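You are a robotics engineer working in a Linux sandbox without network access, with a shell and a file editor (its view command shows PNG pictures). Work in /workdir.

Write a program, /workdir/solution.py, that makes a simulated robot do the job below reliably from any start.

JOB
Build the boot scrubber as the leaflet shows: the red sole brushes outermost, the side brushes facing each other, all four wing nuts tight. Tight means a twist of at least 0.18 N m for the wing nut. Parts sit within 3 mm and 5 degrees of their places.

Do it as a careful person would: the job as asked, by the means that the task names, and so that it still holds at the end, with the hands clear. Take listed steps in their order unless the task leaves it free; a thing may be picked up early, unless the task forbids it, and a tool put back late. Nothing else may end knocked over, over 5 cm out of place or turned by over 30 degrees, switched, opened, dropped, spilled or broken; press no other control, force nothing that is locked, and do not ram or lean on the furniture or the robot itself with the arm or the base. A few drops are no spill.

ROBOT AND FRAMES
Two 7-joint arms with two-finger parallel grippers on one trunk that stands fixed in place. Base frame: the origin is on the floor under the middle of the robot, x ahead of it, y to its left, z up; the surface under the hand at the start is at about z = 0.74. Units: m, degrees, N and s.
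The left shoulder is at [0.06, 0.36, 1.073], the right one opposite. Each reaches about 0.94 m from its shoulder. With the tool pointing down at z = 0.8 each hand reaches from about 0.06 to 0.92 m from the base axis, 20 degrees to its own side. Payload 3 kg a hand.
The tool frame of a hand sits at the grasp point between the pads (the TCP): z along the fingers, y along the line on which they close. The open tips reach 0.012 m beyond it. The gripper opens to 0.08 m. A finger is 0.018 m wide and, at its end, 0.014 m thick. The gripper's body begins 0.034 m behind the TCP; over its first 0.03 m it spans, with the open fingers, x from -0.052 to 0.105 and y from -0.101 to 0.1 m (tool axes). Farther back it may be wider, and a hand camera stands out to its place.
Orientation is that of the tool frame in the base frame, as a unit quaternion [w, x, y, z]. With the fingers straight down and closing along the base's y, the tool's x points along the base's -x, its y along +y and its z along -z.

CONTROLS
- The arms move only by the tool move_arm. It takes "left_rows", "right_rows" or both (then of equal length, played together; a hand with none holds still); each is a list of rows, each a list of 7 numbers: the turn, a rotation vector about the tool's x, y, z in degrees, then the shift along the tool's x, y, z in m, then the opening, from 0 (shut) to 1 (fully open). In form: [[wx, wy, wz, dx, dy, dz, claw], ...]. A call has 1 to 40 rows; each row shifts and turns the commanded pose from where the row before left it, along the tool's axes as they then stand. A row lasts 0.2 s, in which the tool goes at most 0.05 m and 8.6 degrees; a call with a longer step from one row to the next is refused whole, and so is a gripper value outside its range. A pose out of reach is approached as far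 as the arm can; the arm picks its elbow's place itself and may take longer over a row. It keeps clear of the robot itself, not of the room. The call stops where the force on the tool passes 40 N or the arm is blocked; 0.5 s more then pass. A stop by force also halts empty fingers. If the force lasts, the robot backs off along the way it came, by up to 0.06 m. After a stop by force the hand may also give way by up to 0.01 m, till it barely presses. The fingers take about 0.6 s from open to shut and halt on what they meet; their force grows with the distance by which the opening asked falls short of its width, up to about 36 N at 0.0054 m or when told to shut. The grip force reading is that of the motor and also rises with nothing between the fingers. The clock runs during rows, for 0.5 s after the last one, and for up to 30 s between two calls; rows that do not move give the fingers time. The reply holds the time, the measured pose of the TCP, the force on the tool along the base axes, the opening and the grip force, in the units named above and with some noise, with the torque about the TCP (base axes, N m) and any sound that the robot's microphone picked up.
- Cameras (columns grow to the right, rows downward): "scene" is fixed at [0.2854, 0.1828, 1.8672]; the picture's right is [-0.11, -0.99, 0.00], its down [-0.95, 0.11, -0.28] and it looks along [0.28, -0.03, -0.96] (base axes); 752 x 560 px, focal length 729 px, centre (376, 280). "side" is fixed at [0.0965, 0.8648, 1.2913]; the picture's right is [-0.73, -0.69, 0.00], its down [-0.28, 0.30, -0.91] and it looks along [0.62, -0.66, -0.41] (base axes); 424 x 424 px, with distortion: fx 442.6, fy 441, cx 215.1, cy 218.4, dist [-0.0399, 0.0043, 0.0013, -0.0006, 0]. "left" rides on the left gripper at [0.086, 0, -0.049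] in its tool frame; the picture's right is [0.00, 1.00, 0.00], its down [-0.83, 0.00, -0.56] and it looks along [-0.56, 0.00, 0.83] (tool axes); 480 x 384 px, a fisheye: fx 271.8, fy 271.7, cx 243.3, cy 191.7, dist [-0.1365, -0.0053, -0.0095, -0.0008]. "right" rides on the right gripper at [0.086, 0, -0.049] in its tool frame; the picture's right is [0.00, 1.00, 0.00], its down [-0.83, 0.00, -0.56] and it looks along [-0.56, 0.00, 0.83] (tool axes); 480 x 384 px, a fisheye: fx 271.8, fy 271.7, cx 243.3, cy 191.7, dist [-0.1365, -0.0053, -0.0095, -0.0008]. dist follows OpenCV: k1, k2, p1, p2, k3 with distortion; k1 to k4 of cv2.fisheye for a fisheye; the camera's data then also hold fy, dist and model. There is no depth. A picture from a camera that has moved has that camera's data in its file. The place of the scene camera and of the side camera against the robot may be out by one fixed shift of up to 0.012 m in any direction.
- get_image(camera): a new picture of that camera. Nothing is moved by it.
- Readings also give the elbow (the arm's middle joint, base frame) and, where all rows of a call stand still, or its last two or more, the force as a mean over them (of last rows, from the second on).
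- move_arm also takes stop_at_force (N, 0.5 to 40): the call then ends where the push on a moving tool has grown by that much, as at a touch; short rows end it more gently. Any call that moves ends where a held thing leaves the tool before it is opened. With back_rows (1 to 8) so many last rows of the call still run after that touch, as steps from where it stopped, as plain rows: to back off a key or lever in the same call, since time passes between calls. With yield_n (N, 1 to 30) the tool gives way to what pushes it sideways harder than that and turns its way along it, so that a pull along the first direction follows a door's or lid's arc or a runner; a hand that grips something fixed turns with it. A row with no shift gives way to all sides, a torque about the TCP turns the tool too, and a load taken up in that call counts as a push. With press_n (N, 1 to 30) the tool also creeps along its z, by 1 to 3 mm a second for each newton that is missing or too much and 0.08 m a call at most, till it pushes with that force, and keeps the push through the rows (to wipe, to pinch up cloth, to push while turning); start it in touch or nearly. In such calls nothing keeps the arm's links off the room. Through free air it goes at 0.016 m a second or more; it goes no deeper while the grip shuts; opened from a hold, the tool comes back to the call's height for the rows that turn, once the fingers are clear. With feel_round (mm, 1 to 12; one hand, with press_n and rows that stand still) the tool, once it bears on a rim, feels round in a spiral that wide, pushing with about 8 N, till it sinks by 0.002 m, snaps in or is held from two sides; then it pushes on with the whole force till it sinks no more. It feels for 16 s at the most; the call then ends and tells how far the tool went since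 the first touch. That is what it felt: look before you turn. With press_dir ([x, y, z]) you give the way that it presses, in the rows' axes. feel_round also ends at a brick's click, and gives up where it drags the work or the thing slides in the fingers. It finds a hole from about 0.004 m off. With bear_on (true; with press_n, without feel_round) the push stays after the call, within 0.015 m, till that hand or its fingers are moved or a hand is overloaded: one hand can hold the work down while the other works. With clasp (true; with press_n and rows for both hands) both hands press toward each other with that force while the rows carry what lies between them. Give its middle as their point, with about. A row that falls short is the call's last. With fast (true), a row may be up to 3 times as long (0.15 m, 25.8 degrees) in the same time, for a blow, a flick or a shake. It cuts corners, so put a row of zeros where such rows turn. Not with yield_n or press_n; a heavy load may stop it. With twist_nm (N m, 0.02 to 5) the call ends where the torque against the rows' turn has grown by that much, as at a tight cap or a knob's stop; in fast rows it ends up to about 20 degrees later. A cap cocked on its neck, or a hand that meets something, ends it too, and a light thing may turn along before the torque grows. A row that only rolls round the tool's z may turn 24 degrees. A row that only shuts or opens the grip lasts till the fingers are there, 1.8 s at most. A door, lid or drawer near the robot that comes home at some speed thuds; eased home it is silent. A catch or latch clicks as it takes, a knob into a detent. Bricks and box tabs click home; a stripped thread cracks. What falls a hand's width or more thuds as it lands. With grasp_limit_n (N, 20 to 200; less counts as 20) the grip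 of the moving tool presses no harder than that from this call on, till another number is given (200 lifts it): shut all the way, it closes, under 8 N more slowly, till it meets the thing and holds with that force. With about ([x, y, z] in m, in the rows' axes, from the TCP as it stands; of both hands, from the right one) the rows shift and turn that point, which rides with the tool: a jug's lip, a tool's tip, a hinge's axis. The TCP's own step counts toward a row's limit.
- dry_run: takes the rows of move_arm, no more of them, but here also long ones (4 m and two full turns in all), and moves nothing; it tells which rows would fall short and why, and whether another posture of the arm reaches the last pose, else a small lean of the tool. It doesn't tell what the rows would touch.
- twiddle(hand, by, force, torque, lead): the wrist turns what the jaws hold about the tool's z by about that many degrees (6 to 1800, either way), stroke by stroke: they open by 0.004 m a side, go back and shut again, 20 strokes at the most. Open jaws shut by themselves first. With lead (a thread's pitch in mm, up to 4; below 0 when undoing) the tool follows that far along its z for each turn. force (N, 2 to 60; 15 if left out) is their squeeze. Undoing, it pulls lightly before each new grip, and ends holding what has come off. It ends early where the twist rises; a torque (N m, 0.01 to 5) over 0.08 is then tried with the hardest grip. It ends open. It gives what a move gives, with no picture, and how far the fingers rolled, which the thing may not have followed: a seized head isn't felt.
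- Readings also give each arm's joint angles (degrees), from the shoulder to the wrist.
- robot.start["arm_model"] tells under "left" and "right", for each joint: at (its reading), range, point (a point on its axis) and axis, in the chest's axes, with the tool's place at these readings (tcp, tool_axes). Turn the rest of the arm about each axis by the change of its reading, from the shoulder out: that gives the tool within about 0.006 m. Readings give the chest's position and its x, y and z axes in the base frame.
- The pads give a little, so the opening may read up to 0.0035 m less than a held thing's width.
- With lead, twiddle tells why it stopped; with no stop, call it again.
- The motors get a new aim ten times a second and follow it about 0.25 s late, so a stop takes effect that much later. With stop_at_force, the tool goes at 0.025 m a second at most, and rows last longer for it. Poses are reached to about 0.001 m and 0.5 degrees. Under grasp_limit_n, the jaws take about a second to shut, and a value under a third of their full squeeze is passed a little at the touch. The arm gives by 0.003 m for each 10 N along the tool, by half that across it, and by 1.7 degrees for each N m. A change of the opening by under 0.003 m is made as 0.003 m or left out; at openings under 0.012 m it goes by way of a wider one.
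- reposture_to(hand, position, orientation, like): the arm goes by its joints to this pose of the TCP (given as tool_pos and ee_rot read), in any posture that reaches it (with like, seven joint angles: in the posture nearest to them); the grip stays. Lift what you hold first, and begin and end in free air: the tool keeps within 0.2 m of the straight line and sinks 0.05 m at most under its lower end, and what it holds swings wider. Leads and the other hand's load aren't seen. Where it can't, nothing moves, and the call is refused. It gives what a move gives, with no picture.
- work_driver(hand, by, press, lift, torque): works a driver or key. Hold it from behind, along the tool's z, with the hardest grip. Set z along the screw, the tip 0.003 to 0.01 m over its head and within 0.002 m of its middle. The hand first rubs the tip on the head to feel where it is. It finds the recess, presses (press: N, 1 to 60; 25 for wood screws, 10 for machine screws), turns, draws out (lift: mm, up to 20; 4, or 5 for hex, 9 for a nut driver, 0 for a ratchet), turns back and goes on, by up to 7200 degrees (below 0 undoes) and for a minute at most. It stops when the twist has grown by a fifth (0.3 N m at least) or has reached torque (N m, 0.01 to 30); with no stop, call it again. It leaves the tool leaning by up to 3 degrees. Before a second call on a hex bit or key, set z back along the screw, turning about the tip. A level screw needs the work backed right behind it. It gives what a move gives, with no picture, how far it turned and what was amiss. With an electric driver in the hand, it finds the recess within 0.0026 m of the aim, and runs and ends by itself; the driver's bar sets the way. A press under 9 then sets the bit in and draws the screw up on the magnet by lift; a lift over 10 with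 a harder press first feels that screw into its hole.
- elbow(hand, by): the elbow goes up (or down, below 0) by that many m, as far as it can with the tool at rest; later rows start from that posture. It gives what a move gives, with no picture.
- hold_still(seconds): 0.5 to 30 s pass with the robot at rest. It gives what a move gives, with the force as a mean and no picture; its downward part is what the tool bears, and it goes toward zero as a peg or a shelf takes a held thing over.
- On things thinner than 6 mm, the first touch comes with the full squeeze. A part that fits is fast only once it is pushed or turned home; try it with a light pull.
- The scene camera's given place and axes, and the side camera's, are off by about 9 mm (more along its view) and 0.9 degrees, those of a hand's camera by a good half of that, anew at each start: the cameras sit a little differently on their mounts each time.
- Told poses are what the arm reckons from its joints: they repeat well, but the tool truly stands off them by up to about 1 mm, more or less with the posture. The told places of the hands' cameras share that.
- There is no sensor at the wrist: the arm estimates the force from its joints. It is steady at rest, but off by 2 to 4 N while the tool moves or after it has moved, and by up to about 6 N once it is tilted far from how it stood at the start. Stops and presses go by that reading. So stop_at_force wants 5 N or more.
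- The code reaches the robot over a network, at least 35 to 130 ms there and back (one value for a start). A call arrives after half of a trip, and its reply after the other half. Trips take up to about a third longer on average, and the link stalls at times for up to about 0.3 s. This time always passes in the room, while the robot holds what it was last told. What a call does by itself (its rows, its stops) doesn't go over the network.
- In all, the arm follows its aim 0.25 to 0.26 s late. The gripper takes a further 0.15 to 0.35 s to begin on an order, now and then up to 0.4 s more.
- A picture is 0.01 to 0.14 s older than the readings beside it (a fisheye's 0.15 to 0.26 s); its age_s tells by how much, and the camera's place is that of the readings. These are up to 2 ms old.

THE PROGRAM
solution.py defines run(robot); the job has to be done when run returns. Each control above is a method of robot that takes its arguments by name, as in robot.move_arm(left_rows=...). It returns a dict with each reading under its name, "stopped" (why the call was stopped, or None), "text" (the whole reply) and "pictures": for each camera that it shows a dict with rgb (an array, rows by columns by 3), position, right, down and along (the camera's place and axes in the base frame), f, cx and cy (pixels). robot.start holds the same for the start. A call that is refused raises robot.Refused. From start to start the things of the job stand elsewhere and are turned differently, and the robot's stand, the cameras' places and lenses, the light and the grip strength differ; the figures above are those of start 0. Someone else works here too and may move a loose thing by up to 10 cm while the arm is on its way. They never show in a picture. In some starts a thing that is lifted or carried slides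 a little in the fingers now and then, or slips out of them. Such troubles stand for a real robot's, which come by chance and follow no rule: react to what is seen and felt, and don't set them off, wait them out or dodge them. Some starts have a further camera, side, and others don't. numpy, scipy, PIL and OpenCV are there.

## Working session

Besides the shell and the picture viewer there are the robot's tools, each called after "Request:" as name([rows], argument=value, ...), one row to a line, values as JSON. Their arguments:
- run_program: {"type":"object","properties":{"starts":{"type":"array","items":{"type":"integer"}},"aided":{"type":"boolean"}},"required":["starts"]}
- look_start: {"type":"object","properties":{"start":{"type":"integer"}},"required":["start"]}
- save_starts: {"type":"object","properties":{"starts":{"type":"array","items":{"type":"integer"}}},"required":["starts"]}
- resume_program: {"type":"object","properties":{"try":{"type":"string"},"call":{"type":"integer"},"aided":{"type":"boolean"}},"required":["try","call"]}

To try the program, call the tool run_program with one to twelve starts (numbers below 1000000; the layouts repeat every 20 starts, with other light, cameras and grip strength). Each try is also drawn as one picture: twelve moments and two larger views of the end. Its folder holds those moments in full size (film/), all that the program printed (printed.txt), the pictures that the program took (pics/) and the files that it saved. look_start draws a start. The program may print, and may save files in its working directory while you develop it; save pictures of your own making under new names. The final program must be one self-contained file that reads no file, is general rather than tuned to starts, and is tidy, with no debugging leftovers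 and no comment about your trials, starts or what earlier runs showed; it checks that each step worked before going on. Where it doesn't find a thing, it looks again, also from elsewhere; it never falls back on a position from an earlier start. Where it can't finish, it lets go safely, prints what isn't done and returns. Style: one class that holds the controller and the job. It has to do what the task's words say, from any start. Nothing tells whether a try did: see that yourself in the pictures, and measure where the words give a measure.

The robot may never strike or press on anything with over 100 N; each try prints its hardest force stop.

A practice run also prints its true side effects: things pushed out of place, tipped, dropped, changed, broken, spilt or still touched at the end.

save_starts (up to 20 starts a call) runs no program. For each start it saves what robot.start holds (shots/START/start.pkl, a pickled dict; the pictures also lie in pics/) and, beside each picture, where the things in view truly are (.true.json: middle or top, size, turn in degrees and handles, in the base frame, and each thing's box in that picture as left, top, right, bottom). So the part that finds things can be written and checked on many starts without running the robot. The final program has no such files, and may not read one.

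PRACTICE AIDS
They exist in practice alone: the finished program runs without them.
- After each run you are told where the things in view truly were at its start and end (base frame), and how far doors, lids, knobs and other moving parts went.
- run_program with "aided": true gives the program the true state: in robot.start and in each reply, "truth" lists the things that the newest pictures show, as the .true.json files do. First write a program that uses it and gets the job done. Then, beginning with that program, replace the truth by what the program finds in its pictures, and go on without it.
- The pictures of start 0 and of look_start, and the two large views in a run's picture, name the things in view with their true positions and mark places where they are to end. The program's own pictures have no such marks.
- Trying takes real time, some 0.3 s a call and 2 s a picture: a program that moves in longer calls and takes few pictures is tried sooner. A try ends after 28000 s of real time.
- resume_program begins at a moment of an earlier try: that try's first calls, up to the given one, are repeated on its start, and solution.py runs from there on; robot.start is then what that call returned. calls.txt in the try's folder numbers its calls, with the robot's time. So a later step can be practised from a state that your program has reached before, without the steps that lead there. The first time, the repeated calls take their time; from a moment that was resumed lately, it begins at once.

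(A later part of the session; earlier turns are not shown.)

```bash
cd /workdir && cat src/k_motion.py
```

```text
# ---------------------------------------------------------------- the controller and the job

SIDES = {"left": 1, "right": -1}
OTHER = {"left": "right", "right": "left"}
CARRYING_HEIGHT = 0.91
PARKED_JOINTS = [-27, -30, 0, 155, 0, 60, -27]
AROUND_WINGS = 0.046
TIGHT = 0.35
TRIES = 12


class Scrubber:
    """The controller of both arms and the job that they do. A step that fails raises RuntimeError."""

    def __init__(self, robot):
        self.robot, self.troubles = robot, (RuntimeError, robot.Refused)
        self.reading = robot.start
        chest = pose(robot.start["chest position"], np.transpose(robot.start["chest axes"]))
        self.shoulder = {hand: apply(chest, np.array(robot.start["arm_model"][hand]["point"][0])) for hand in HANDS}
        self.biases = {hand: [] for hand in HANDS}
        self.aim = {hand: self.tool(hand) for hand in HANDS}
        self.opening = {hand: OPENING for hand in HANDS}
        self.mount = {hand: NOMINAL_MOUNT for hand in HANDS}
        self.held = {hand: None for hand in HANDS}
        self.wood = {}
        self.ground, self.table = TABLE, None
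        self.base, self.base_seen_by = None, None
        self.scenery, self.loose, self.fitted = [], [], []
        self.surveys, self.surveyed, self.failures = 0, False, 0
        self.failed_grips, self.false_finds = [], []

    # ------------------------------------------------------------ the arms

    def tool(self, hand):
        """The measured pose of the tool, in the same reckoning as its camera's pictures."""
        w, x, y, z = self.reading[hand + "_ee_rot"]
        bias = np.mean(self.biases[hand] or [0 * Z], axis=0)
        return pose(self.reading[hand + "_tool_pos"] + bias, Rotation.from_quat([x, y, z, w]).as_matrix())

    def width(self, hand):
        return self.reading[hand + "_width"]

    def azimuth(self, hand, point):
        return heading(point - self.shoulder[hand])

    def yaw_and_lean(self, hand, tool):
        """The tool's yaw, wound as the wrist can take it, and its lean from straight down."""
        x, y, z, w = Rotation.from_matrix(tool[:3, :3] @ DOWN[:3, :3].T).as_quat()
        middle = self.azimuth(hand, tool[:3, 3]) + WRIST_MIDDLE[hand]
        yaw = middle + (np.degrees(2 * np.arctan2(z, w)) - middle + 180) % 360 - 180
        return yaw, 2 * np.arctan2(np.hypot(x, y), np.hypot(z, w)) * unit(np.array([w * x + z * y, w * y - z * x, 0]))

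    def spare_reach(self, hand, tool):
        """How much further the arm could stretch at this pose."""
        flange = tool[:3, 3] - WRIST_BACK * tool[:3, 2] - self.shoulder[hand]
        along = flange @ tool[:3, 2]
        return ARM_LENGTH - np.hypot(along, np.linalg.norm(flange - along * tool[:3, 2]) - WRIST_ASIDE)

    def forearm_roll(self, hand, tool):
        """About how far the forearm rolls for this pose, in degrees: far where the tool leans out as much as the forearm."""
        flange = tool[:3, 3] - WRIST_BACK * tool[:3, 2] - self.shoulder[hand]
        forearm = turn(Z, heading(flange)) @ turn(Y, 130 - 122 * np.hypot(*flange[:2]))
        _, aside, up = tool[:3, 2] @ forearm[:3, :3]
        return abs(heading((-up, aside)))

    def strain(self, hand, tool):
        """The cost of a pose for an arm: it grows towards the arm's limits and is infinite beyond them."""
        spare = self.spare_reach(hand, tool)
        if spare < 4 * MM:
            return np.inf
        yaw, lean = self.yaw_and_lean(hand, tool)
        yaw -= self.azimuth(hand, tool[:3, 3])
        wind = WRIST_RANGE - abs(yaw - WRIST_MIDDLE[hand])
        crossed = max(0, -SIDES[hand] * tool[1, 3] - 0.05)
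        return np.inf if wind < 8 else (200 * max(0, 0.03 - spare) + max(0, 40 - wind) / 10 + abs(yaw) / 180
                                        + np.linalg.norm(lean) + 10 * crossed + np.clip(self.forearm_roll(hand, tool) - 40, 0, 70) / 8)

    def poses_along(self, hand, goals, step=0.045, swing=8.0):
        """The aim and the poses, so many m and degrees apart, that lead from it through the goals."""
        poses = [self.aim[hand]]
        for goal in goals:
            start = poses[-1]
            (yaw0, lean0), (yaw1, lean1) = self.yaw_and_lean(hand, start), self.yaw_and_lean(hand, goal)
            turned = abs(yaw1 - yaw0) + np.degrees(np.linalg.norm(lean1 - lean0))
            count = int(np.ceil(max(distance(start, goal) / step, turned / swing) - 1e-6))
            poses += [pose(start[:3, 3] + t * (goal[:3, 3] - start[:3, 3])) @ turn(Z, yaw0 + t * (yaw1 - yaw0))
                      @ nudge([0, 0, 0, *(lean0 + t * (lean1 - lean0))]) @ DOWN for t in np.arange(1, count + 1) / count]
        return poses

    def rows(self, hand, poses):
        claw = min(1.0, self.opening[hand] / OPENING)
        return [[*map(float, rotation_vector(a, b)), *map(float, (inverse(a) @ b)[:3, 3]), claw] for a, b in zip(poses, poses[1:])]

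    def play(self, hand, poses, **options):
        """Runs the rows from the aim through the poses, and tells whether a touch or a twist ended them."""
        for first in range(0, len(poses) - 1, 40):
            part = poses[first:first + 41]
            self.reading = self.robot.move_arm(**{hand + "_rows": self.rows(hand, part)}, **options)
            short = any("out of reach" in key for key in self.reading)
            halted = self.reading["stopped"] or short
            self.aim[hand] = self.tool(hand) if halted or "press_n" in options else part[-1]
            if self.held[hand] and (self.width(hand) < 3 * MM or "left the tool" in (self.reading["stopped"] or "")):
                kind, self.held[hand] = self.held[hand].kind, None
                raise RuntimeError(f"the {kind} slipped out of the {hand} hand")
            if short or halted and not options:
                raise RuntimeError(f"the {hand} arm fell short of its aim ({self.reading['stopped'] or 'out of reach'})")
            if halted:
                return True
        return False

    def move(self, hand, *goals, **pace):
        """Moves through free air and comes to rest; what the arm is then off is taken into the aim."""
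        poses = self.poses_along(hand, goals, **pace)
        self.play(hand, poses + poses[-1:] * 2)
        aim, tool = self.aim[hand], self.tool(hand)
        gain = 1.0 if distance(aim, tool) > 1.5 * MM or angle(aim, tool) > 1 else 0.3
        self.aim[hand] = aim @ nudge(gain * np.array([*(inverse(aim) @ tool)[:3, 3], *np.radians(rotation_vector(aim, tool))]))

    def feel_towards(self, hand, goal, force=8):
        """Moves slowly till the goal or a touch, and tells how far from the goal it ended."""
        touched = self.play(hand, self.poses_along(hand, [goal], 3 * MM), stop_at_force=force)
        return distance(self.aim[hand], goal) if touched else 0.0

    def set_fingers(self, hand, opening):
        self.opening[hand] = opening
        self.play(hand, [self.aim[hand]] * 2)

    def can_move(self, hand, *goals):
        rows = self.rows(hand, self.poses_along(hand, goals, 0.2, 40))
        return not rows or "fall short" not in self.robot.dry_run(**{hand + "_rows": rows})["text"]

    def outer_points(self, hand):
        """Points on the hand and on what it holds, in the tool's frame."""
        held, opening = self.held[hand], round(max(self.width(hand), self.opening[hand]) / MM)
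        points = hand_points(opening, opening)
        return np.vstack([points, apply(held.pose, np.vstack([held.model.points, held.model.corners]))]) if held else points

    def route(self, hand, goal):
        """The stations on a clear way to a goal: straight, or else up, across as far back as is needed, and down."""
        heights, points = widened(self.heights(), 12), self.outer_points(hand)

        def is_clear(poses):
            swept = apply(np.array(poses), points)
            return (swept[..., 2] > heights[cells(swept)] + 12 * MM).all()

        if not self.held[hand] and is_clear(self.poses_along(hand, [goal], 0.015, 5)):
            return [goal]
        for back, height in product((0, 0.05, 0.1, 0.16, 0.24), (CARRYING_HEIGHT, CARRYING_HEIGHT + 0.05)):
            start, end = (shift(z=max(0, height - tool[2, 3])) @ tool for tool in (self.aim[hand], goal))
            limit = max(start[0, 3], end[0, 3]) - back
            stations = [start, *(shift(x=min(0, limit - tool[0, 3])) @ tool for tool in (start, end)), end]
            if is_clear(self.poses_along(hand, stations, 0.015, 5)[len(self.poses_along(hand, [start], 0.015, 5)) - 1:]):
                break
        return [*stations, goal]

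    def travel(self, hand, goal):
        self.move(hand, *self.route(hand, goal))

    def winding(self, hand):
        """How far the upper arm or the forearm has wound up, in degrees."""
        joints = np.abs(self.reading[hand + "_joint angles"])
        return max(joints[2], joints[4] - 50)

    def park(self, hand):
        """Takes a hand out of the way and unwinds its arm; one that is caught at its joints' ends goes there by its joints."""
        place = shift(0.33, SIDES[hand] * 0.5, 1.05) @ DOWN
        if distance(self.aim[hand], place) > 0.02:
            if self.can_move(hand, *self.route(hand, place)):
                self.travel(hand, place)
            else:
                with suppress(RuntimeError):
                    self.feel_towards(hand, shift(z=max(0.01, 1.0 - self.aim[hand][2, 3])) @ self.aim[hand], 20)
        if distance(self.aim[hand], place) > 0.02 or self.winding(hand) > 15:
            with suppress(self.robot.Refused):
                self.reading = self.robot.reposture_to(hand=hand, position=place[:3, 3].tolist(), orientation=[0, 0, 1, 0], like=PARKED_JOINTS)
                self.aim[hand] = self.tool(hand)

    def get_ready(self, hand):
        """Makes room for a hand to work, with its arm unwound and its fingers, if they are empty, out of its camera's way."""
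        self.park(OTHER[hand])
        if self.winding(hand) > 40:
            self.park(hand)
        if not self.held[hand]:
            self.opening[hand] = OPENING

    # ------------------------------------------------------------ looking

    def assembly(self):
        return [self.base] + [thing_at(part.kind, self.base.pose @ part.pose) for part in self.fitted] if self.base else []

    def things(self):
        return self.assembly() + self.scenery + [thing for thing in self.loose if thing.merit > 0.33]

    def heights(self, left_out=None):
        return height_map([thing for thing in self.things() if thing is not left_out], self.ground)

    def look(self, hand):
        """A new view from a hand that stands still."""
        view = make_view(self.robot.get_image(camera=hand)["pictures"][hand], self.mount[hand], self.width(hand))
        before = self.tool(hand)
        self.biases[hand].append(view.tool[:3, 3] - self.reading[hand + "_tool_pos"])
        self.aim[hand] = pose(self.tool(hand)[:3, 3] - before[:3, 3]) @ self.aim[hand]
        if self.held[hand]:
            view.held = [(self.held[hand].model.solids, view.tool @ self.held[hand].pose)]
        if hand in self.wood:
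            read_colours(view, self.wood[hand])
        return view

    def viewpoint(self, hand, target, back, swing):
        """A tool pose in reach that shows a point from that far, swung so many degrees from the arm's own direction."""
        for pitch in (0, -5, -10):
            attitude = turn(Z, self.azimuth(hand, target) - SIDES[hand] * swing) @ turn(Y, pitch) @ DOWN
            camera = attitude @ NOMINAL_MOUNT @ turn(X, 7)
            tool = pose(target - back * camera[:3, 2] - camera[:3, 3]) @ attitude
            if self.spare_reach(hand, tool) > 0.015:
                break
        while self.spare_reach(hand, tool) < 0.015:
            tool = pose(0.005 * unit(self.shoulder[hand] - tool[:3, 3])) @ tool
        return tool

    def look_at(self, hand, thing, back, swings):
        """A view of a thing with the first of these swings, and from about so far, that is clear and unhidden."""
        heights, points = widened(self.heights(), 12), self.outer_points(hand)
        target, surface = middle_of(thing), apply(thing.pose, thing.model.patches[:100:3, :3])
        blockers = [] if thing is self.base else solids_of(neighbours(thing, self.things()))
        options = []
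        for (rank, swing), further in product(enumerate(swings), (0, 0.03, 0.06, 0.12)):
            tool = self.viewpoint(hand, target, back + further, swing)
            eye, swept = (tool @ NOMINAL_MOUNT)[:3, 3], apply(tool, points)
            hidden = sum(hidden_by(solids, apply(inverse(where), eye), apply(inverse(where), surface + MM * Z)).mean() for solids, where in blockers)
            touching = (swept[:, 2] < heights[cells(swept)] + 12 * MM).any()
            options.append((rank + 30 * further + 15 * hidden + 100 * touching, tool))
        self.travel(hand, min(options, key=lambda option: option[0])[1])
        return self.look(hand)

    def look_around(self, hand, thing, back):
        """Two views of a thing from different sides."""
        self.get_ready(hand)
        return [self.look_at(hand, thing, back, swings) for swings in ((0, -20, 20), (75, -75, 100))]

    def scan(self, hand):
        """Views of the hand's half of the table, from other places than the last time."""
        ahead, inward, height, yaw = ((0, 0, 1.02, 0), (0.04, 0.06, 0.97, 20), (-0.05, -0.05, 1.05, -20))[self.surveys % 3]
        self.get_ready(hand)
        views = []
        for x, y in ((0.42, 0.44), (0.70, 0.44), (0.70, 0.13), (0.42, 0.13)):
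            self.travel(hand, shift(x + ahead, SIDES[hand] * (y - inward), height) @ turn(Z, SIDES[hand] * yaw) @ turn(Y, 8) @ DOWN)
            views.append(self.look(hand))
        return views

    def find_base(self, views):
        spot = spot_base(views)
        if self.base and angle(spot, self.base.pose) > 90:
            spot = spot @ turn(Z, 180)
        found = fit_base(views, spot, self.fitted)
        if found.merit < 0.25:
            raise RuntimeError("the base is not to be seen")
        self.base, self.base_seen_by = found, None

    def calibrate_cameras(self, scans):
        """Finds how each camera truly sits on its hand, from views of the base and of the hand's own fingers."""
        fingers = {}
        for hand, views in scans.items():
            fingers[hand] = Record(**{**vars(views[0]), "gradient": gradient_of(np.mean([view.rgb for view in views], axis=0))})
            self.mount[hand] = mount_from_fingers(fingers[hand])
            self.wood[hand] = np.median([wood_colour(view.rgb) for view in views], axis=0)
            for view in views:
                view.camera = view.tool @ self.mount[hand]
                read_colours(view, self.wood[hand])
        self.find_base(scans["left"] + scans["right"])
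        for hand in ("right", "left"):
            self.get_ready(hand)
            views = scans[hand] + [self.look_at(hand, self.base, 0.26, [swing]) for swing in (-75, 0, 75)]
            self.mount[hand], self.base.pose = calibrate(views, fingers[hand], self.mount[hand], self.base.pose)
            for view in views:
                view.camera = view.tool @ self.mount[hand]
            if edge_support(views, self.base.model, self.base.pose) < 0.4:
                self.wood = {}
                raise RuntimeError(f"the {hand} camera's pictures of the base do not agree")

    def survey(self):
        """Looks over the whole table and finds everything on it anew."""
        scans = {hand: self.scan(hand) for hand in HANDS}
        views = scans["left"] + scans["right"]
        self.surveys += 1
        if self.wood and self.base:
            self.find_base(views)
        else:
            self.calibrate_cameras(scans)
        self.table = table_top(views)
        self.scenery, self.loose = sorted_out(views, self.base, self.assembly()[1:], self.table)
        self.ground = cloth_heights(views, self.things(), self.table)
        self.surveyed = True

    def measure_base(self, hand):
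        """Takes the base's pose anew with the hand that is to work on it, and gives the views."""
        views = self.look_around(hand, self.base, 0.25)
        found = fit_base(views, self.base.pose, self.fitted, neighbours(self.base, self.loose))
        self.note("base", hand, show(inverse(self.base.pose) @ found.pose), found.merit)
        if found.merit < 0.35:
            raise RuntimeError("the base is not where it was")
        self.base, self.base_seen_by = found, hand
        return views

    def sight_at(self, views, kind, seat):
        """The part as the views show it: on a seat, unless it clearly fits better somewhere above that."""
        model, blockers = SHAPES[kind], solids_of(thing for thing in self.assembly() if distance(thing.pose, seat) > 7 * MM)
        spin, span = (1, 0.01) if kind in (YELLOW, RED) else (1 if is_long(kind) else 15, (TABLE + STUD_TOP + 4 * MM - seat[2, 3]) / 2)
        stiffness = springs((1, 1, 0.05), (0.05, 0.05, spin), seat)
        fits = [judged(views, kind, refine(views, model, seat @ turn(Z, yaw), stiffness, (2, 1, 1), blockers), blockers)
                for yaw in (range(0, 180, 15) if kind == NUT else [0])]
        seat = max(fits, key=merit_of).pose
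        for start in (seat, slid(views, model, shift(z=span) @ seat, Z, span, blockers)):
            placed = refine(views, model, start, springs((2, 2, 4), (1, 2, 2 * spin), seat), (3, 2, 1, 1), blockers)
            if placed[2, 3] > seat[2, 3] - MM:
                fits.append(judged(views, kind, placed, blockers, 0.9))
        self.note("sight", kind, *[(round(f.merit, 2), show(inverse(seat) @ f.pose)) for f in sorted(fits, key=merit_of)[:-3:-1]])
        return max(fits, key=merit_of)

    def check_sole_brushes(self, views):
        """Makes sure that the sole brushes, which nothing holds down yet, are still in their slots."""
        for part in self.fitted:
            found = self.sight_at(views, part.kind, self.base.pose @ part.pose)
            if found.merit < 0.33 or not is_at(found, self.base.pose @ part.place):
                self.fitted = [other for other in self.fitted if other is not part]
                raise RuntimeError(f"a {part.kind} has left its slot")

    def inspect(self, hand, thing):
        """Takes a loose part's pose anew from close by, with that of the mat next to it, and gives the views."""
        views = self.look_around(hand, thing, 0.2 if is_long(thing.kind) else 0.16)
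        for mat in neighbours(thing, self.scenery):
            if mat.kind == MAT:
                mat.pose = refine(views, mat.model, mat.pose, springs((1, 1, 0.01), (0.01, 0.01, 0.2)), (5, 3, 2, 1), solids_of(self.loose))
        found = fit_again(views, thing, neighbours(thing, self.things()), 15 * MM)
        self.note("inspect", thing.kind, found.merit, show(found.pose), "moved", distance(found.pose, thing.pose) / MM)
        if found.merit < (0.28 if self.doubts(thing) else 0.38):
            self.false_finds.append(middle_of(thing))
            raise RuntimeError(f"the {thing.kind} is not where it was")
        thing.pose, thing.merit = found.pose, max(found.merit, 0.38)
        return views

    def doubts(self, thing):
        """How often a part has been sought in vain where this one is thought to lie."""
        return sum(np.linalg.norm(middle_of(thing) - point) < 12 * MM for point in self.false_finds)

    def check_hold(self, hand):
        """Looks at the part in the hand, takes up where it has slid to, if it has, and gives the view."""
        view, held = self.look(hand), self.held[hand]
        expected, stiffness = view.tool @ held.pose, springs((3, 0.1, 3), (0.1, 5, 0.1), view.tool)
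        views = [Record(**{**vars(view), "held": []})]
        fits = [refine(views, held.model, expected, stiffness, reaches) for reaches in ((2, 1, 1), (12, 8, 5, 3, 2, 1, 1))]
        near, far = (judged(views, held.kind, placed) for placed in fits)
        found = far if far.merit > 1.1 * near.merit else near
        self.note("hold", held.kind, near.merit, far.merit, show(inverse(view.tool) @ found.pose @ inverse(held.pose)))
        if np.linalg.norm(middle_of(found) - apply(expected, held.model.middle)) > 2 * MM or angle(found.pose, expected) > (1.5 if is_long(held.kind) else 5):
            held.pose = inverse(view.tool) @ found.pose
        return view
```

```bash
cd /workdir && head -c 29000 src/m_job.py
```

```text
    # ------------------------------------------------------------ planning

    def cost_at(self, hand, tool, maps, width, slacks=SLACKS):
        """The cost of having the hand here around something so many mm wide, and the best opening for it."""
        cost = self.strain(hand, tool)
        if cost == np.inf:
            return cost, None
        cost += 15 * sum(distance(tool, failed) < 8 * MM and angle(tool, failed) < 15 for failed in self.failed_grips)
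        options = []
        for slack, price in slacks:
            opening = min(width + slack, 80)
            options.append((cost + price + crowding(maps, apply(tool, hand_points(opening, width))), opening * MM))
            if options[-1][0] == cost + price:
                break
        return min(options)

    def plan_fitting(self, hand, grip, place, maps):
        """The best way to bring a part in this grip to its place: its seat, how far above that to let go, and the opening."""
        held, best = grip.held, Record(cost=np.inf)
        if held.pose[2, 2] > (-0.99 if held.kind == NUT else -0.9) or held.kind == NUT and grip.width > 15:
            return best
        if is_long(held.kind):
            spins = [symmetry for symmetry in held.model.symmetries if symmetry[2, 2] > 0]
        elif held.kind == NUT:
            spins = [turn(Z, self.stroke_start(hand, place) - heading((self.base.pose @ place @ inverse(held.pose) @ inverse(DOWN))[:3, 0]))]
        else:
            spins = [turn(Z, degrees) for degrees in range(0, 360, 30)]
        falls = {YELLOW: (0, 3), RED: (0, 3), NUT: (4,)}.get(held.kind, (0, 5, 10, 15, 20, 25, 30, 40))
        for spin in spins:
            tool = self.base.pose @ place @ spin @ inverse(held.pose)
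            for fall in falls:
                if 0.1 * fall + self.strain(hand, tool) >= best.cost:
                    break
                cost, opening = self.cost_at(hand, shift(z=fall * MM) @ tool, maps, grip.width, ((10, 0), (6, 0.5), (4, 1)))
                if cost + 0.1 * fall < best.cost:
                    best = Record(cost=cost + 0.1 * fall, seat=place @ spin, fall=fall * MM, opening=opening, tool=tool)
        return best

    def plan_ending(self, hand, grip, thing, place, maps):
        """The cost of what follows a grip, and the fitting if the part can go straight to its place."""
        fitting = self.plan_fitting(hand, grip, place, maps) if place is not None else Record(cost=np.inf)
        aside = 25 + landing(grip.held, grip.width)[0]
        if tilt_of(thing) > 45 and can_pass_over(grip.held):
            aside = 30
        return (fitting.cost, fitting) if fitting.cost < aside else (aside, None)

    def plan(self, thing, place, hands=HANDS):
        """The cheapest way to pick a thing up for its place, or with no place just to set it aside."""
        maps, endings = room_maps(self.heights(thing)), {}
        best = Record(cost=np.inf, hand=self.nearest_hand(thing), fitting=None, tight=True)
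        cheapest_ending = 0 if tilt_of(thing) < 45 and place is not None else 25
        for grip in grips(thing):
            if grip.cost + cheapest_ending + 2 >= best.cost:
                break
            for hand in hands:
                key = hand, grip.width, (grip.held.pose[:3, 2:].round(4) + 0.0).tobytes()
                if key not in endings and self.spare_reach(hand, grip.tool) > 0:
                    endings[key] = self.plan_ending(hand, grip, thing, place, maps)
                cost, fitting = endings.get(key, (np.inf, None))
                if grip.cost + cost < best.cost:
                    price, opening = self.cost_at(hand, grip.tool, maps, grip.width)
                    if grip.cost + cost + price < best.cost:
                        best = Record(cost=grip.cost + cost + price, hand=hand, grip=grip, opening=opening, fitting=fitting,
                                      tight=price - self.strain(hand, grip.tool) > 11)
        best.thing, best.place = thing, place
        if best.fitting:
            best.fitting.seat = inverse(self.base.pose) @ best.fitting.tool @ best.grip.held.pose
        return best

    def nearest_hand(self, thing):
        return min(HANDS, key=lambda hand: np.linalg.norm(middle_of(thing) - self.shoulder[hand]))

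    def choose(self, kind, place):
        """The plan for the next pick: of whatever lies on the base, or else of the handiest part of this kind."""
        strays = [thing for thing in neighbours(self.base, self.loose) if not self.doubts(thing)
                  and (np.abs(apply(inverse(self.base.pose), middle_of(thing))[:2]) < self.base.model.size[:2] / 2).all()]
        plans = [plan for plan in (self.plan(thing, None) for thing in strays) if plan.cost < np.inf]
        plans = plans or [self.plan(thing, place) for thing in self.loose if thing.kind == kind]
        if not plans:
            raise RuntimeError(f"no {kind} is to be seen")
        return min(plans, key=lambda plan: min(plan.cost, 99) + 100 * (self.doubts(plan.thing) + (plan.thing.merit < 0.42)))

    # ------------------------------------------------------------ handling parts

    def close_on(self, hand, held, width, leeway=3):
        """Shuts the fingers on something that should be so many mm wide."""
        self.set_fingers(hand, 0)
        if self.width(hand) < 4 * MM or abs(self.width(hand) / MM + 1 - width) > leeway:
            self.set_fingers(hand, min(OPENING, self.width(hand) + 0.01))
            raise RuntimeError(f"the {hand} hand did not close as it should")
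        self.held[hand] = held

    def release(self, hand, opening):
        self.held[hand] = None
        self.set_fingers(hand, opening)

    def rise(self, hand, height):
        """Goes straight up out of a tight place."""
        if self.feel_towards(hand, shift(z=height) @ self.aim[hand], 20):
            raise RuntimeError(f"the {hand} hand is caught")

    def pick(self, plan, views):
        hand, thing, tool = plan.hand, plan.thing, plan.grip.tool
        points = apply(tool, hand_points(round(plan.opening / MM), 0))
        above = (widened(self.heights(), 8)[cells(points)] - points[:, 2]).max() + 13 * MM
        self.failed_grips.append(tool)
        if not self.can_move(hand, *self.route(hand, shift(z=above) @ tool), tool, shift(z=CARRYING_HEIGHT - tool[2, 3]) @ tool):
            raise RuntimeError(f"the {hand} arm cannot take the {thing.kind} that way")
        self.opening[hand] = plan.opening
        self.travel(hand, shift(z=above) @ tool)
        last, blockers = self.look(hand), solids_of(neighbours(thing, self.things()))
        placed = refine([*views, last], thing.model, thing.pose, springs((2, 2, 0.05), (0.05, 0.05, 2)), (2, 1), blockers)
        merit = judged([last], thing.kind, placed, blockers).merit
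        self.note("last look", merit, show(placed @ inverse(thing.pose) @ pose(thing.pose[:3, 3]) - pose(thing.pose[:3, 3]) + np.eye(4)))
        if merit < 0.25:
            raise RuntimeError(f"the {thing.kind} has moved")
        tool = placed @ inverse(thing.pose) @ tool
        if self.feel_towards(hand, tool) > 2 * MM:
            raise RuntimeError(f"something is in the way of the fingers at the {thing.kind}")
        off = (inverse(self.tool(hand)) @ tool)[:3, 3] * [1, 0, 1]
        self.close_on(hand, thing_at(thing.kind, pose(off) @ plan.grip.held.pose), plan.grip.width, 3 if plan.fitting or is_long(thing.kind) else 20)
        self.loose = [other for other in self.loose if other is not thing]
        self.rise(hand, 0.02)
        self.failed_grips.pop()

    def lay_down(self, hand):
        """Sets the held part on a free spot of the table, as upright as the grip allows."""
        held, width, heights = self.held[hand], round(self.width(hand) / MM), self.heights()
        maps, landed = room_maps(heights), landing(held, width)[1]
        level = (heights < MAT_TOP + MM) & (widened(heights, 1) < heights + 0.1 * MM) & self.table
        room = cv2.distanceTransform(level.astype(np.uint8), cv2.DIST_L2, 3)[::20, ::20].ravel() * MM
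        spots = map_points(heights, 20).reshape(-1, 3)
        costs = 10 * np.linalg.norm(spots[:, :2] - [0.62, SIDES[hand] * 0.28], axis=1) + 300 * np.maximum(0, held.model.size.max() / 2 + 0.06 - room)
        tools = [(k, pose(spots[k]) @ turn(Z, yaw) @ landed) for k in np.argsort(costs)[:40] for yaw in range(0, 360, 30)]
        options = [(costs[k] + self.cost_at(hand, tool, maps, width, [(20, 0)])[0], spots[k, 2], tool) for k, tool in tools]
        for cost, floor, tool in sorted(options, key=lambda option: option[0])[:20]:
            if cost < np.inf and self.can_move(hand, *self.route(hand, shift(z=0.015) @ tool), tool, shift(z=0.12) @ tool):
                break
        else:
            raise RuntimeError(f"there is no room to set the {held.kind} down")
        self.travel(hand, shift(z=0.015) @ tool)
        self.feel_towards(hand, tool, 6)
        placed = tipped(held.model, self.tool(hand) @ held.pose, Z)
        self.release(hand, min(OPENING, (width + 20) * MM))
        self.loose.append(thing_at(held.kind, shift(z=floor - lowest(held.model, placed)) @ placed))
        self.rise(hand, 0.02)

    def set_aside_a_neighbour(self, thing):
        """Takes away a loose part that crowds this one, and tells whether there was one to take."""
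        for other in sorted(neighbours(thing, self.loose), key=lambda other: gap_between(thing, other)):
            if gap_between(thing, other) < 0.03:
                plan = self.plan(other, None)
                if not plan.tight:
                    views = self.inspect(plan.hand, other)
                    plan = self.plan(other, None, [plan.hand])
                if not plan.tight:
                    self.pick(plan, views)
                    self.lay_down(plan.hand)
                    return True
        return False

    def push_free(self, hand, thing):
        """Pushes a part that no grip can take away from what it lies against, with the side of the shut fingers."""
        heights, corners, middle = self.heights(thing), apply(thing.pose, thing.model.corners), middle_of(thing)
        maps, around, options = room_maps(heights), widened(heights, 15), [(np.inf, None, None)]
        for way, floor, yaw, pitch in product(circle(0, 0, 0, 1), (TABLE, MAT_TOP), range(0, 360, 90), (0, 12, -12)):
            attitude = turn(Z, heading(way) + yaw) @ DOWN @ turn(Y, pitch)
            tips = apply(attitude, np.vstack([body.corners for body in finger_solids(0)[::3]]))
            behind = ((middle - corners) @ way).max() + (tips @ way).max() + 4 * MM
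            start = pose([*(middle - behind * way)[:2], floor + 2.2 * MM - tips[:, 2].min()]) @ attitude
            swept = corners + np.linspace(0, 0.03, 7)[:, None, None] * way
            blocked = heights[cells(swept)] > swept[..., 2] + 3 * MM
            if corners[:, 2].max() > floor + 4.5 * MM and (blocked <= blocked[0]).all() and not blocked[-1].any():
                cost = max(self.cost_at(hand, pose(part * way) @ start, maps, 0, [(0, 0)])[0] for part in (0, 0.02, 0.04))
                options.append((cost + 30 * (around[cells(swept[-1])] > corners[:, 2].min() + 3 * MM).mean(), start, way))
        cost, start, way = min(options, key=lambda option: option[0])
        self.note("push", cost, way)
        if cost == np.inf:
            self.false_finds.append(middle)
            raise RuntimeError(f"no hand gets at the {thing.kind}")
        self.failed_grips.append(start)
        self.opening[hand] = 0
        self.travel(hand, shift(z=0.025) @ start)
        if self.feel_towards(hand, start) > 2 * MM:
            raise RuntimeError(f"something is in the way of the fingers at the {thing.kind}")
        self.feel_towards(hand, pose(0.04 * way) @ start)
        thing.pose = pose(0.03 * way) @ thing.pose
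        self.rise(hand, 0.025)

    def pass_over(self, giver):
        """Hands a long part to the other hand, which takes it from a quarter turn nearer its top."""
        taker, held = OTHER[giver], self.held[giver]
        along, up, closing = held.pose[:3, :3].round()
        up = up * np.sign(up[2] + 0.1 * up[1])
        sides = [unit(Z + SIDES[hand] * Y) for hand in (taker, giver)]
        attitude = np.column_stack([*sides, np.cross(*sides)]) @ np.array([up, -closing, np.cross(closing, up)])
        placed = pose((0.48, 0, 0.98), attitude) @ pose(-held.model.middle)
        holds = [hold_on(held.kind, up, side * closing, 0.104 + middle_of(held)[0], depth=8) for side in (1, -1)]
        hold = min(holds, key=lambda hold: hold[:3, 0] @ along)
        width = round(held.model.size @ np.abs(closing) / MM)
        self.travel(giver, placed @ inverse(held.pose))
        self.check_hold(giver)
        placed = self.tool(giver) @ held.pose
        self.opening[taker] = min(OPENING, (width + 24) * MM)
        self.move(taker, placed @ hold @ shift(z=-0.2), placed @ hold @ shift(z=-0.06))
        placed = refine([self.look(taker)], held.model, placed, springs((2, 2, 0.2), (0.1, 0.1, 0.1), self.aim[taker]), (6, 4, 2, 1))
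        try:
            if self.feel_towards(taker, placed @ hold) > 2 * MM:
                raise RuntimeError(f"the {taker} hand cannot reach around the {held.kind}")
            self.close_on(taker, thing_at(held.kind, inverse(hold)), width)
            self.release(giver, min(OPENING, self.width(giver) + 0.025))
        finally:
            free = giver if self.held[taker] else taker
            self.move(free, self.aim[free] @ shift(z=-0.2))
        self.park(giver)
        self.check_hold(taker)

    def rock(self, hand):
        """Works the held part round under a light push, so that it slips off what it has caught on."""
        pushed = shift(z=-2 * MM) @ self.aim[hand]
        round_trip = [pose(0.8 * MM * way) @ pushed @ turn(Z, twist) for twist in (0, 0.5, -0.5) for way in circle(0, 0, 0, 1, 6)]
        self.play(hand, [self.aim[hand], pushed, *round_trip, pushed])

    def insert(self, hand, fitting):
        """Lowers the held part into its slot or over its studs, feeling for the way in where it stands on the rim."""
        held = self.held[hand]
        rim = (RIB_TOP if held.kind in (YELLOW, RED) else STUD_TOP) - fitting.seat[2, 3]
        entered = max(rim - 8 * MM, (rim + fitting.fall) / 2)

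        def tool(height):
            return shift(z=height) @ self.base.pose @ fitting.seat @ inverse(held.pose)

        def height():
            return self.tool(hand)[2, 3] - tool(0)[2, 3]

        for spiral in (3, 5, 5):
            if self.base_seen_by != hand:
                self.measure_base(hand)
            self.travel(hand, tool(rim + 0.025))
            view = self.check_hold(hand)
            seen = refine([view], self.base.model, self.base.pose, springs((2, 2, 0.01), (0.01, 0.01, 1)), blockers=solids_of(self.assembly()[1:]))
            support = edge_support([view], self.base.model, seen, solids_of(self.assembly()[1:]))
            self.note("hover", support, show(inverse(view.tool) @ seen @ fitting.seat @ inverse(inverse(view.tool) @ self.base.pose @ fitting.seat)))
            if support > 0.25 and distance(seen @ fitting.seat, self.base.pose @ fitting.seat) < 2.5 * MM:
                self.move(hand, tool(rim + 4 * MM), step=0.01)
                self.feel_towards(hand, tool(fitting.fall), 7)
                self.note("lowered", height() / MM, "rim", rim / MM, "fall", fitting.fall / MM)
                if height() > entered:
                    before = self.tool(hand)
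                    self.play(hand, [self.aim[hand]] * 4, press_n=7, feel_round=spiral, press_dir=(-self.aim[hand][2, :3]).tolist())
                    self.note("felt", height() / MM, show(inverse(before) @ self.tool(hand)))
                if height() < entered:
                    break
                self.rise(hand, 0.02)
            self.base_seen_by = None
        else:
            raise RuntimeError(f"the {held.kind} does not go in")
        for _ in range(3):
            if height() > fitting.fall + 2 * MM and held.kind != NUT:
                self.rock(hand)
                self.feel_towards(hand, shift(z=fitting.fall - height()) @ self.aim[hand], 10)
                self.note("rocked", height() / MM)
        self.note("let go at", height() / MM)
        self.release(hand, fitting.opening)
        self.rise(hand, 0.025)

    def check_seat(self, hand, kind, place):
        """Counts a part as fitted if it is seen at its place, and tells whether it is; one that hangs above that is a loose one."""
        found = self.sight_at(self.measure_base(hand), kind, self.base.pose @ place @ shift(z=(kind == NUT) * THREAD))
        if found.merit < 0.38:
            return False
        self.loose = [other for other in self.loose if distance(other.pose, found.pose) > 0.01]
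        if not is_at(found, self.base.pose @ place):
            self.loose.append(found)
            return False
        local = inverse(self.base.pose @ place) @ found.pose
        seat = place @ shift(z=min(local[2, 3], THREAD)) @ turn(Z, heading(local[:3, 0])) if kind == NUT else place
        self.fitted.append(Record(kind=kind, place=place, pose=seat, tightened=0))
        return True

    # ------------------------------------------------------------ the steps

    def install(self, kind, place):
        """Fits a part of this kind, by way of the table where it has to be turned over or gripped anew."""
        for _ in range(7):
            if self.failures and self.check_seat(self.base_seen_by or self.nearest_hand(self.base), kind, place):
                return
            plan = self.choose(kind, place)
            hand, thing = plan.hand, plan.thing
            if plan.fitting and kind == BAR and all(part.kind != BAR for part in self.fitted):
                self.check_sole_brushes(self.measure_base(hand))
            if plan.fitting and self.base_seen_by != hand:
                self.measure_base(hand)
            views = self.inspect(hand, thing)
            plan = self.plan(thing, plan.place, [hand])
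            if plan.tight and self.set_aside_a_neighbour(thing):
                continue
            if plan.cost == np.inf:
                self.push_free(hand, thing)
                continue
            self.note("plan", hand, plan.cost, plan.grip.cost, show(plan.grip.held.pose), plan.opening, plan.fitting and (plan.fitting.cost, plan.fitting.fall, plan.fitting.opening))
            self.pick(plan, views)
            if plan.fitting:
                self.insert(hand, plan.fitting)
                if not self.check_seat(hand, kind, place):
                    raise RuntimeError(f"the {kind} does not sit at its place")
                return
            if tilt_of(thing) > 45 and can_pass_over(self.held[hand]):
                self.pass_over(hand)
                hand = OTHER[hand]
            self.lay_down(hand)
        raise RuntimeError(f"no grip brings a {kind} to its place")

    def stroke_start(self, hand, place):
        """The tool's yaw over a stud from which the wrist can make half a turn with room to spare."""
        return self.azimuth(hand, (self.base.pose @ place)[:3, 3]) + WRIST_MIDDLE[hand] + 90

    def tighten(self, nut):
        """Runs a wing nut down in half turns, then lets the wrist draw it tight."""
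        def tool(yaw):
            return pose((self.base.pose @ nut.pose)[:3, 3] + (FINGER_TIP + 4 * MM) * Z) @ turn(Z, yaw) @ DOWN

        def wound_back():
            return tool(start + 30 - (start + 30 - heading((self.base.pose @ nut.pose)[:3, 0])) % 180)

        def follow_fingers(fall):
            height, yaw = max(0, nut.pose[2, 3] - nut.place[2, 3] - fall), heading((inverse(self.base.pose) @ self.aim[hand])[:3, 0])
            nut.pose = nut.place @ shift(z=height) @ turn(Z, yaw)
            self.set_fingers(hand, AROUND_WINGS)

        hand = min(HANDS, key=lambda hand: self.strain(hand, tool(self.stroke_start(hand, nut.place))) + 3 * (hand != self.base_seen_by))
        self.get_ready(hand)
        if self.base_seen_by != hand:
            self.measure_base(hand)
        start = self.stroke_start(hand, nut.place)
        self.opening[hand] = AROUND_WINGS
        self.travel(hand, shift(z=0.025) @ wound_back())
        if self.feel_towards(hand, wound_back()) > 2 * MM:
            raise RuntimeError("something is in the way of the fingers at the wing nut")
        while nut.pose[2, 3] > nut.place[2, 3] + PITCH / 4:
            self.close_on(hand, None, 14)
            met = self.play(hand, self.poses_along(hand, [shift(z=-PITCH / 2) @ tool(start - 180)], swing=22.5), twist_nm=0.5)
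            follow_fingers(THREAD if met else PITCH / 2)
            self.move(hand, wound_back(), swing=22.5)
        for _ in range(8):
            self.reading = self.robot.twiddle(hand=hand, by=720, lead=PITCH / MM, torque=TIGHT)
            self.aim[hand], tight = self.tool(hand), "torque asked for" in (self.reading["stopped"] or "")
            self.note("twiddle", self.reading["stopped"], self.reading["fingers rolled"], self.reading["strokes"])
            follow_fingers(THREAD)
            if tight:
                break
            self.move(hand, wound_back(), swing=22.5)
        self.rise(hand, 0.025)
        found = self.sight_at(self.measure_base(hand), NUT, self.base.pose @ nut.pose)
        local = inverse(nut.place) @ inverse(self.base.pose) @ found.pose
        nut.pose = nut.place @ turn(Z, heading(local[:3, 0]))
        if not tight or local[2, 3] > 3.5 * MM:
            raise RuntimeError("a wing nut is not tight")
        nut.tightened += 1

    def place_for_base(self):
        """The nearest shift of the base after which both arms reach its studs and the leaflet is out of their way."""
        rim = apply(self.base.pose, self.base.model.points[self.base.model.points[:, 2] < 2 * MM])
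        in_way = widened((self.heights(self.base) > TABLE + 2 * MM).astype(np.uint8), 4) | ~self.table
        tall = widened(height_map(self.scenery), 60)
        options = []
        for dx, dy in product(np.arange(0, -0.26, -0.01), np.arange(-0.12, 0.125, 0.01)):
            tools = [shift(dx, dy) @ self.base.pose @ place @ DOWN for place in PLACES[NUT]]
            short = max(0, 0.025 - min(self.spare_reach(hand, tool) for hand in HANDS for tool in tools))
            swept = rim + np.linspace(0.05, 1, 20)[:, None, None] * [dx, dy, 0]
            met = (in_way[cells(swept)] > in_way[cells(rim)]).mean()
            near = (tall[cells(swept[-1])] > TABLE + 0.02).any()
            options.append((np.hypot(dx, dy) + abs(dy) + 20 * short + 50 * met + 0.2 * near, dx, dy))
        return shift(*min(options)[1:])

    def fetch_base(self):
        """Slides the base into the reach of both arms, with the fingers spread between its ribs."""
        move = self.place_for_base()
        self.note("fetch", show(move))
        if np.linalg.norm(move[:3, 3]) < 0.015:
            return
        maps = room_maps(self.heights())
        tools = [self.base.pose @ shift(z=0.0285) @ turn(Z, yaw) @ DOWN @ turn(Y, pitch) for yaw in (90, -90) for pitch in (0, 12, -12)]
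        costs = [(min(self.cost_at(hand, tool, maps, 56, [(4, 0)])[0], 99) + self.strain(hand, tool) + self.strain(hand, move @ tool), hand, tool)
                 for hand, tool in product(HANDS, tools)]
        _, hand, tool = min(costs, key=lambda option: option[0])
        grip = inverse(self.base.pose) @ tool
        if self.base_seen_by != hand:
            self.measure_base(hand)
        tool = self.base.pose @ grip
        self.opening[hand] = 0.06
        self.travel(hand, shift(z=0.015) @ tool)
        if self.feel_towards(hand, tool) > 2 * MM:
            raise RuntimeError("something is in the way of the fingers at the base")
        self.set_fingers(hand, OPENING)
        self.play(hand, self.poses_along(hand, [move @ tool], 8 * MM))
        self.set_fingers(hand, 0.06)
        self.base.pose = self.tool(hand) @ inverse(grip)
        self.base.pose = pose([*self.base.pose[:2, 3], TABLE]) @ turn(Z, heading(self.base.pose[:3, 0]))
        self.rise(hand, 0.02)
        self.measure_base(hand)

    def let_go(self):
        """Leaves both hands empty and above everything, setting down what they still hold."""
        for hand in HANDS:
            with suppress(*self.troubles):
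                if self.held[hand]:
                    self.lay_down(hand)
            with suppress(*self.troubles):
                if self.held[hand]:
                    self.feel_towards(hand, shift(z=TABLE - self.aim[hand][2, 3]) @ self.aim[hand], 6)
            with suppress(*self.troubles):
                self.release(hand, min(OPENING, self.width(hand) + 0.006))
                self.rise(hand, max(0.005, CARRYING_HEIGHT - self.aim[hand][2, 3]))

    def steps_left(self):
        """The leaflet's steps that are still to do, in their order: what each is, and what does it."""
        steps = []
        for kind, places in PLACES.items():
            for place in places:
                part = next((part for part in self.fitted if part.place is place), None)
                if not part:
                    steps.append((f"fit a {kind}", partial(self.install, kind, place)))
                if kind == NUT and not (part and part.tightened):
                    steps.append((f"tighten a {kind}", partial(self.tighten, part)))
        return steps + [(f"check that a {NUT} has stayed tight", partial(self.tighten, part))
                        for part in self.fitted if part.kind == NUT and part.tightened < 2]

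    def build(self):
        """Works through the steps; after a failure it empties the hands, looks over the table and tries again."""
        for _ in range(12 * TRIES):
            try:
                if not self.surveyed:
                    self.survey()
                if not self.fitted:
                    self.fetch_base()
                self.steps_left()[0][1]()
                self.failures = 0
            except self.troubles as trouble:
                print(f"Could not {self.steps_left()[0][0]}: {trouble}.")
                self.failures, self.surveyed = self.failures + 1, False
                self.let_go()
            if self.failures == TRIES or not self.steps_left():
                break
        for hand in HANDS:
            with suppress(*self.troubles):
                self.park(hand)
        undone = [name for name, _ in self.steps_left()]
        print(f"Not done: {', '.join(undone)}." if undone else "The boot scrubber is built.")


def run(robot):
    Scrubber(robot).build()
```

```bash
cd /workdir/runs && for s in 1 3 6 8 17 19 9 13; do echo "== $s"; grep "Could not\|Not done\|built\|rocked\|push\|felt\|Traceback\|Error" 015_start$s/out.txt | cut -c1-170; grep passed 015_start$s/calls2.txt | cut -c1-200; done; tail -n 30 015_start1/printed.txt
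```

```text
== 1
306 c167 p50 rocked 30.611
502 c275 p79 felt 19.942 [-0.   1.3 51.6][ 0.1 -0.3 -0. ]
721 c384 p108 felt 6.429 [ 2.  -0.2  8.4][ 0.   0.2 -0. ]
1302 c587 p136 felt 6.092 [2.  0.5 8.6][-0.1  0.  -0.1]
The boot scrubber is built.
== 3
Could not fit a yellow sole brush: the yellow sole brush has moved.
651 c343 p100 rocked 24.714
The boot scrubber is built.
== 6
Could not fit a spacer: the left arm cannot take the spacer that way.
The boot scrubber is built.
== 8
710 c367 p104 rocked 0.046
756 c389 p110 rocked 3.154
762 c391 p110 rocked 0.654
The boot scrubber is built.
== 17
307 c174 p52 felt 19.946 [ 0.5 -1.1 60.4][-0.3 -1.7  0.1]
681 c379 p104 felt 5.672 [1.4 1.2 9. ][ 0.1 -0.4 -0.5]
Could not fit a wing nut: the wing nut slipped out of the right hand.
984 c495 p125 felt 4.194 [0.1 0.8 8.8][ 0.  -0.   0.1]
1449 c641 p142 push 1.84 [-0.5 -0.9  0. ]
1516 c660 p146 felt 11.796 [0.2 0.2 0.7][0.  0.1 1.2]
1548 c670 p149 felt 2.591 [12.7  2.3 13.4][0.2 0.1 0. ]
Could not fit a wing nut: the wing nut does not sit at its place.
Could not fit a wing nut: the wing nut is not where it was.
Could not fit a wing nut: the wing nut is not where it was.
Could not fit a wing nut: the wing nut is not where it was.
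Could not fit a wing nut: the wing nut has moved.
1843 c852 p212 push inf None
Could not fit a wing nut: no hand gets at the wing nut.
The boot scrubber is built.
== 19
Could not fit a side brush: the side brush has moved.
Could not fit a side brush: the side brush slipped out of the right hand.
Could not fit a wing nut: the wing nut has moved.
Could not fit a wing nut: the wing nut is not where it was.
Could not fit a wing nut: the wing nut has moved.
Could not fit a wing nut: the wing nut has moved.
Could not fit a wing nut: the wing nut has moved.
Could not fit a wing nut: the wing nut has moved.
Could not fit a wing nut: the wing nut is not where it was.
2144 c1037 p272 felt 6.548 [1.7 1.1 8.3][0. 0. 0.]
The boot scrubber is built.
== 9
Could not fit a clamp bar: the clamp bar does not go in.
Could not fit a clamp bar: the clamp bar does not go in.
Could not fit a clamp bar: the clamp bar does not go in.
Could not fit a clamp bar: the clamp bar slipped out of the right hand.
742 c419 p129 felt 17.216 [ 3.1 -2.  64.5][ 0.5 -0.3  0.2]
951 c538 p163 felt 0.697 [ 1.1  1.1 49.8][ 0.5 -2.1 -0.7]
999 c559 p169 felt -1.175 [-2.  -0.2 50.2][-0.1  0.2  0.4]
1039 c580 p175 felt 5.214 [ 2.5 -0.9  8.3][0.1 0.1 0. ]
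1250 c656 p183 felt 4.299 [ 3.7 -1.2  9.6][0.2 0.2 0.3]
1431 c726 p191 felt 5.332 [1.8 0.1 8.5][0. 0. 0.]
Could not fit a wing nut: the right hand did not close as it should.
1712 c844 p214 felt 7.092 [ 2.4 -0.8  5.9][ 0.2 -0.  -0.1]
The boot scrubber is built.
== 13
568 c317 p92 rocked 1.668
913 c425 p106 felt 5.247 [ 1.3 -0.8  8.2][0. 0. 0.]
1344 c571 p123 push 22.05 [0. 1. 0.]
Could not fit a wing nut: the wing nut is not where it was.
The boot scrubber is built.
```

```bash
cd /workdir/runs && for s in 1 3 6 8 17 19 9 13; do echo "== $s"; grep "probe" 015_start$s/out.txt | cut -d' ' -f4- | cut -c1-150 | awk '{printf "%s | ", $0} END {print ""}' | sed 's/array(\[[^]]*\])//g' | cut -c1-900; done
```

```text
== 1
probe [([0.481, -0.121, 0.845], 5.0, [0.835, 0.854])] | probe 1 -0.03 0.014 [([0.481, -0.121, 0.845], 5.0, [0.835, 0.854])] | probe 2 -0.08 0.014 [([0.481, -0.121, 0.845], 5.0, [0.835, 0.854])] | probe 3 -0.03 0.014 [([0.481, -0.121, 0.845], 5.0, [0.835, 0.854])] | probe 4 0.56 0.017 [([0.481, -0.121, 0.845], 4.0, [0.835, 0.854])] | probe [([0.499, -0.031, 0.845], -76.0, [0.836, 0.854])] | probe 1 0.04 0.014 [([0.499, -0.031, 0.845], -76.0, [0.836, 0.854])] | probe 2 -0.05 0.014 [([0.499, -0.031, 0.845], -76.0, [0.836, 0.854])] | probe 3 -0.07 0.014 [([0.499, -0.031, 0.845], -76.0, [0.836, 0.854])] | probe 4 0.52 0.017 [([0.499, -0.031, 0.845], -78.0, [0.836, 0.854])] | 
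== 3
probe [([0.599, 0.106, 0.845], -113.0, [0.836, 0.854])] | probe 1 0.06 0.014 [([0.599, 0.106, 0.845], -113.0, [0.836, 0.854])] | probe 2 0.02 0.014 [([0.599, 0.106, 0.845], -113.0, [0.836, 0.854])] | probe 3 0.0 0.014 [([0.599, 0.106, 0.845], -113.0, [0.836, 0.854])] | probe 4 0.87 0.017 [([0.599, 0.106, 0.845], -114.0, [0.836, 0.854])] | probe [([0.691, 0.106, 0.845], -103.0, [0.835, 0.854])] | probe 1 0.17 0.014 [([0.691, 0.106, 0.845], -103.0, [0.835, 0.854])] | probe 2 -0.01 0.014 [([0.691, 0.106, 0.845], -103.0, [0.835, 0.854])] | probe 3 -0.02 0.014 [([0.691, 0.106, 0.845], -103.0, [0.835, 0.854])] | probe 4 0.61 0.014 [([0.691, 0.106, 0.845], -110.0, [0.835, 0.854])] | 
== 6
probe [] | probe 1 0.1 0.014 [] | probe 2 -0.03 0.014 [] | probe 3 0.25 0.014 [] | probe 4 0.56 0.014 [] | probe [([0.649, 0.148, 0.845], -179.0, [0.835, 0.854])] | probe 1 0.07 0.014 [([0.649, 0.148, 0.845], -179.0, [0.835, 0.854])] | probe 2 0.01 0.014 [([0.649, 0.148, 0.845], -179.0, [0.835, 0.854])] | probe 3 0.07 0.014 [([0.649, 0.148, 0.845], -179.0, [0.835, 0.854])] | probe 4 1.12 0.015 [([0.649, 0.148, 0.845], 180.0, [0.835, 0.854])] | 
== 8
probe [] | probe 1 0.28 0.014 [] | probe 2 0.0 0.014 [] | probe 3 0.18 0.014 [] | probe 4 0.68 0.015 [] | probe [([0.664, 0.03, 0.845], -102.0, [0.836, 0.854])] | probe 1 0.01 0.014 [([0.663, 0.031, 0.845], -102.0, [0.836, 0.854])] | probe 2 0.07 0.014 [([0.663, 0.031, 0.845], -102.0, [0.836, 0.854])] | probe 3 0.14 0.014 [([0.663, 0.031, 0.845], -102.0, [0.836, 0.854])] | probe 4 0.63 0.015 [([0.663, 0.031, 0.845], -106.0, [0.836, 0.854])] | 
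== 17
probe [([0.578, 0.048, 0.845], -53.0, [0.836, 0.854])] | probe 1 0.07 0.014 [([0.578, 0.048, 0.845], -53.0, [0.836, 0.854])] | probe 2 -0.01 0.014 [([0.578, 0.048, 0.845], -53.0, [0.836, 0.854])] | probe 3 -0.03 0.014 [([0.578, 0.048, 0.845], -53.0, [0.836, 0.854])] | probe 4 0.36 0.014 [([0.579, 0.048, 0.845], -58.0, [0.836, 0.854])] | probe [([0.671, 0.048, 0.845], 177.0, [0.835, 0.854])] | probe 1 -0.04 0.014 [([0.671, 0.048, 0.845], 177.0, [0.835, 0.854])] | probe 2 0.03 0.014 [([0.671, 0.048, 0.845], 177.0, [0.835, 0.854])] | probe 3 0.48 0.015 [([0.671, 0.048, 0.845], 177.0, [0.835, 0.854])] | 
== 19
probe [([0.574, 0.032, 0.845], -75.0, [0.836, 0.854])] | probe 1 0.03 0.014 [([0.574, 0.032, 0.845], -75.0, [0.836, 0.854])] | probe 2 0.01 0.014 [([0.574, 0.032, 0.845], -75.0, [0.836, 0.854])] | probe 3 0.03 0.014 [([0.574, 0.032, 0.845], -75.0, [0.836, 0.854])] | probe 4 0.52 0.015 [([0.574, 0.032, 0.845], -81.0, [0.836, 0.854])] | probe [([0.666, 0.03, 0.845], 179.0, [0.835, 0.854])] | probe 1 0.02 0.014 [([0.666, 0.03, 0.845], 179.0, [0.835, 0.854])] | probe 2 0.0 0.014 [([0.666, 0.03, 0.845], 179.0, [0.835, 0.854])] | probe 3 0.5 0.014 [([0.666, 0.03, 0.845], 179.0, [0.835, 0.854])] | 
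== 9
probe [] | probe 1 0.23 0.014 [] | probe 2 0.0 0.014 [] | probe 3 0.14 0.014 [] | probe 4 0.37 0.014 [] | probe [([0.518, 0.097, 0.845], -43.0, [0.836, 0.854])] | probe 1 0.39 0.006 [([0.517, 0.096, 0.845], -48.0, [0.836, 0.854])] | 
== 13
probe [([0.584, 0.091, 0.845], 131.0, [0.835, 0.854])] | probe 1 0.03 0.014 [([0.583, 0.091, 0.845], 131.0, [0.835, 0.854])] | probe 2 0.01 0.014 [([0.583, 0.091, 0.845], 131.0, [0.835, 0.854])] | probe 3 0.46 0.014 [([0.583, 0.091, 0.845], 131.0, [0.835, 0.854])] | probe [([0.675, 0.086, 0.845], 6.0, [0.836, 0.854])] | probe 1 0.23 0.014 [([0.675, 0.086, 0.845], 6.0, [0.836, 0.854])] | probe 2 -0.11 0.014 [([0.675, 0.086, 0.845], 6.0, [0.836, 0.854])] | probe 3 -0.02 0.014 [([0.675, 0.085, 0.845], 6.0, [0.836, 0.854])] | probe 4 0.73 0.014 [([0.675, 0.085, 0.845], 2.0, [0.836, 0.854])] | 
```

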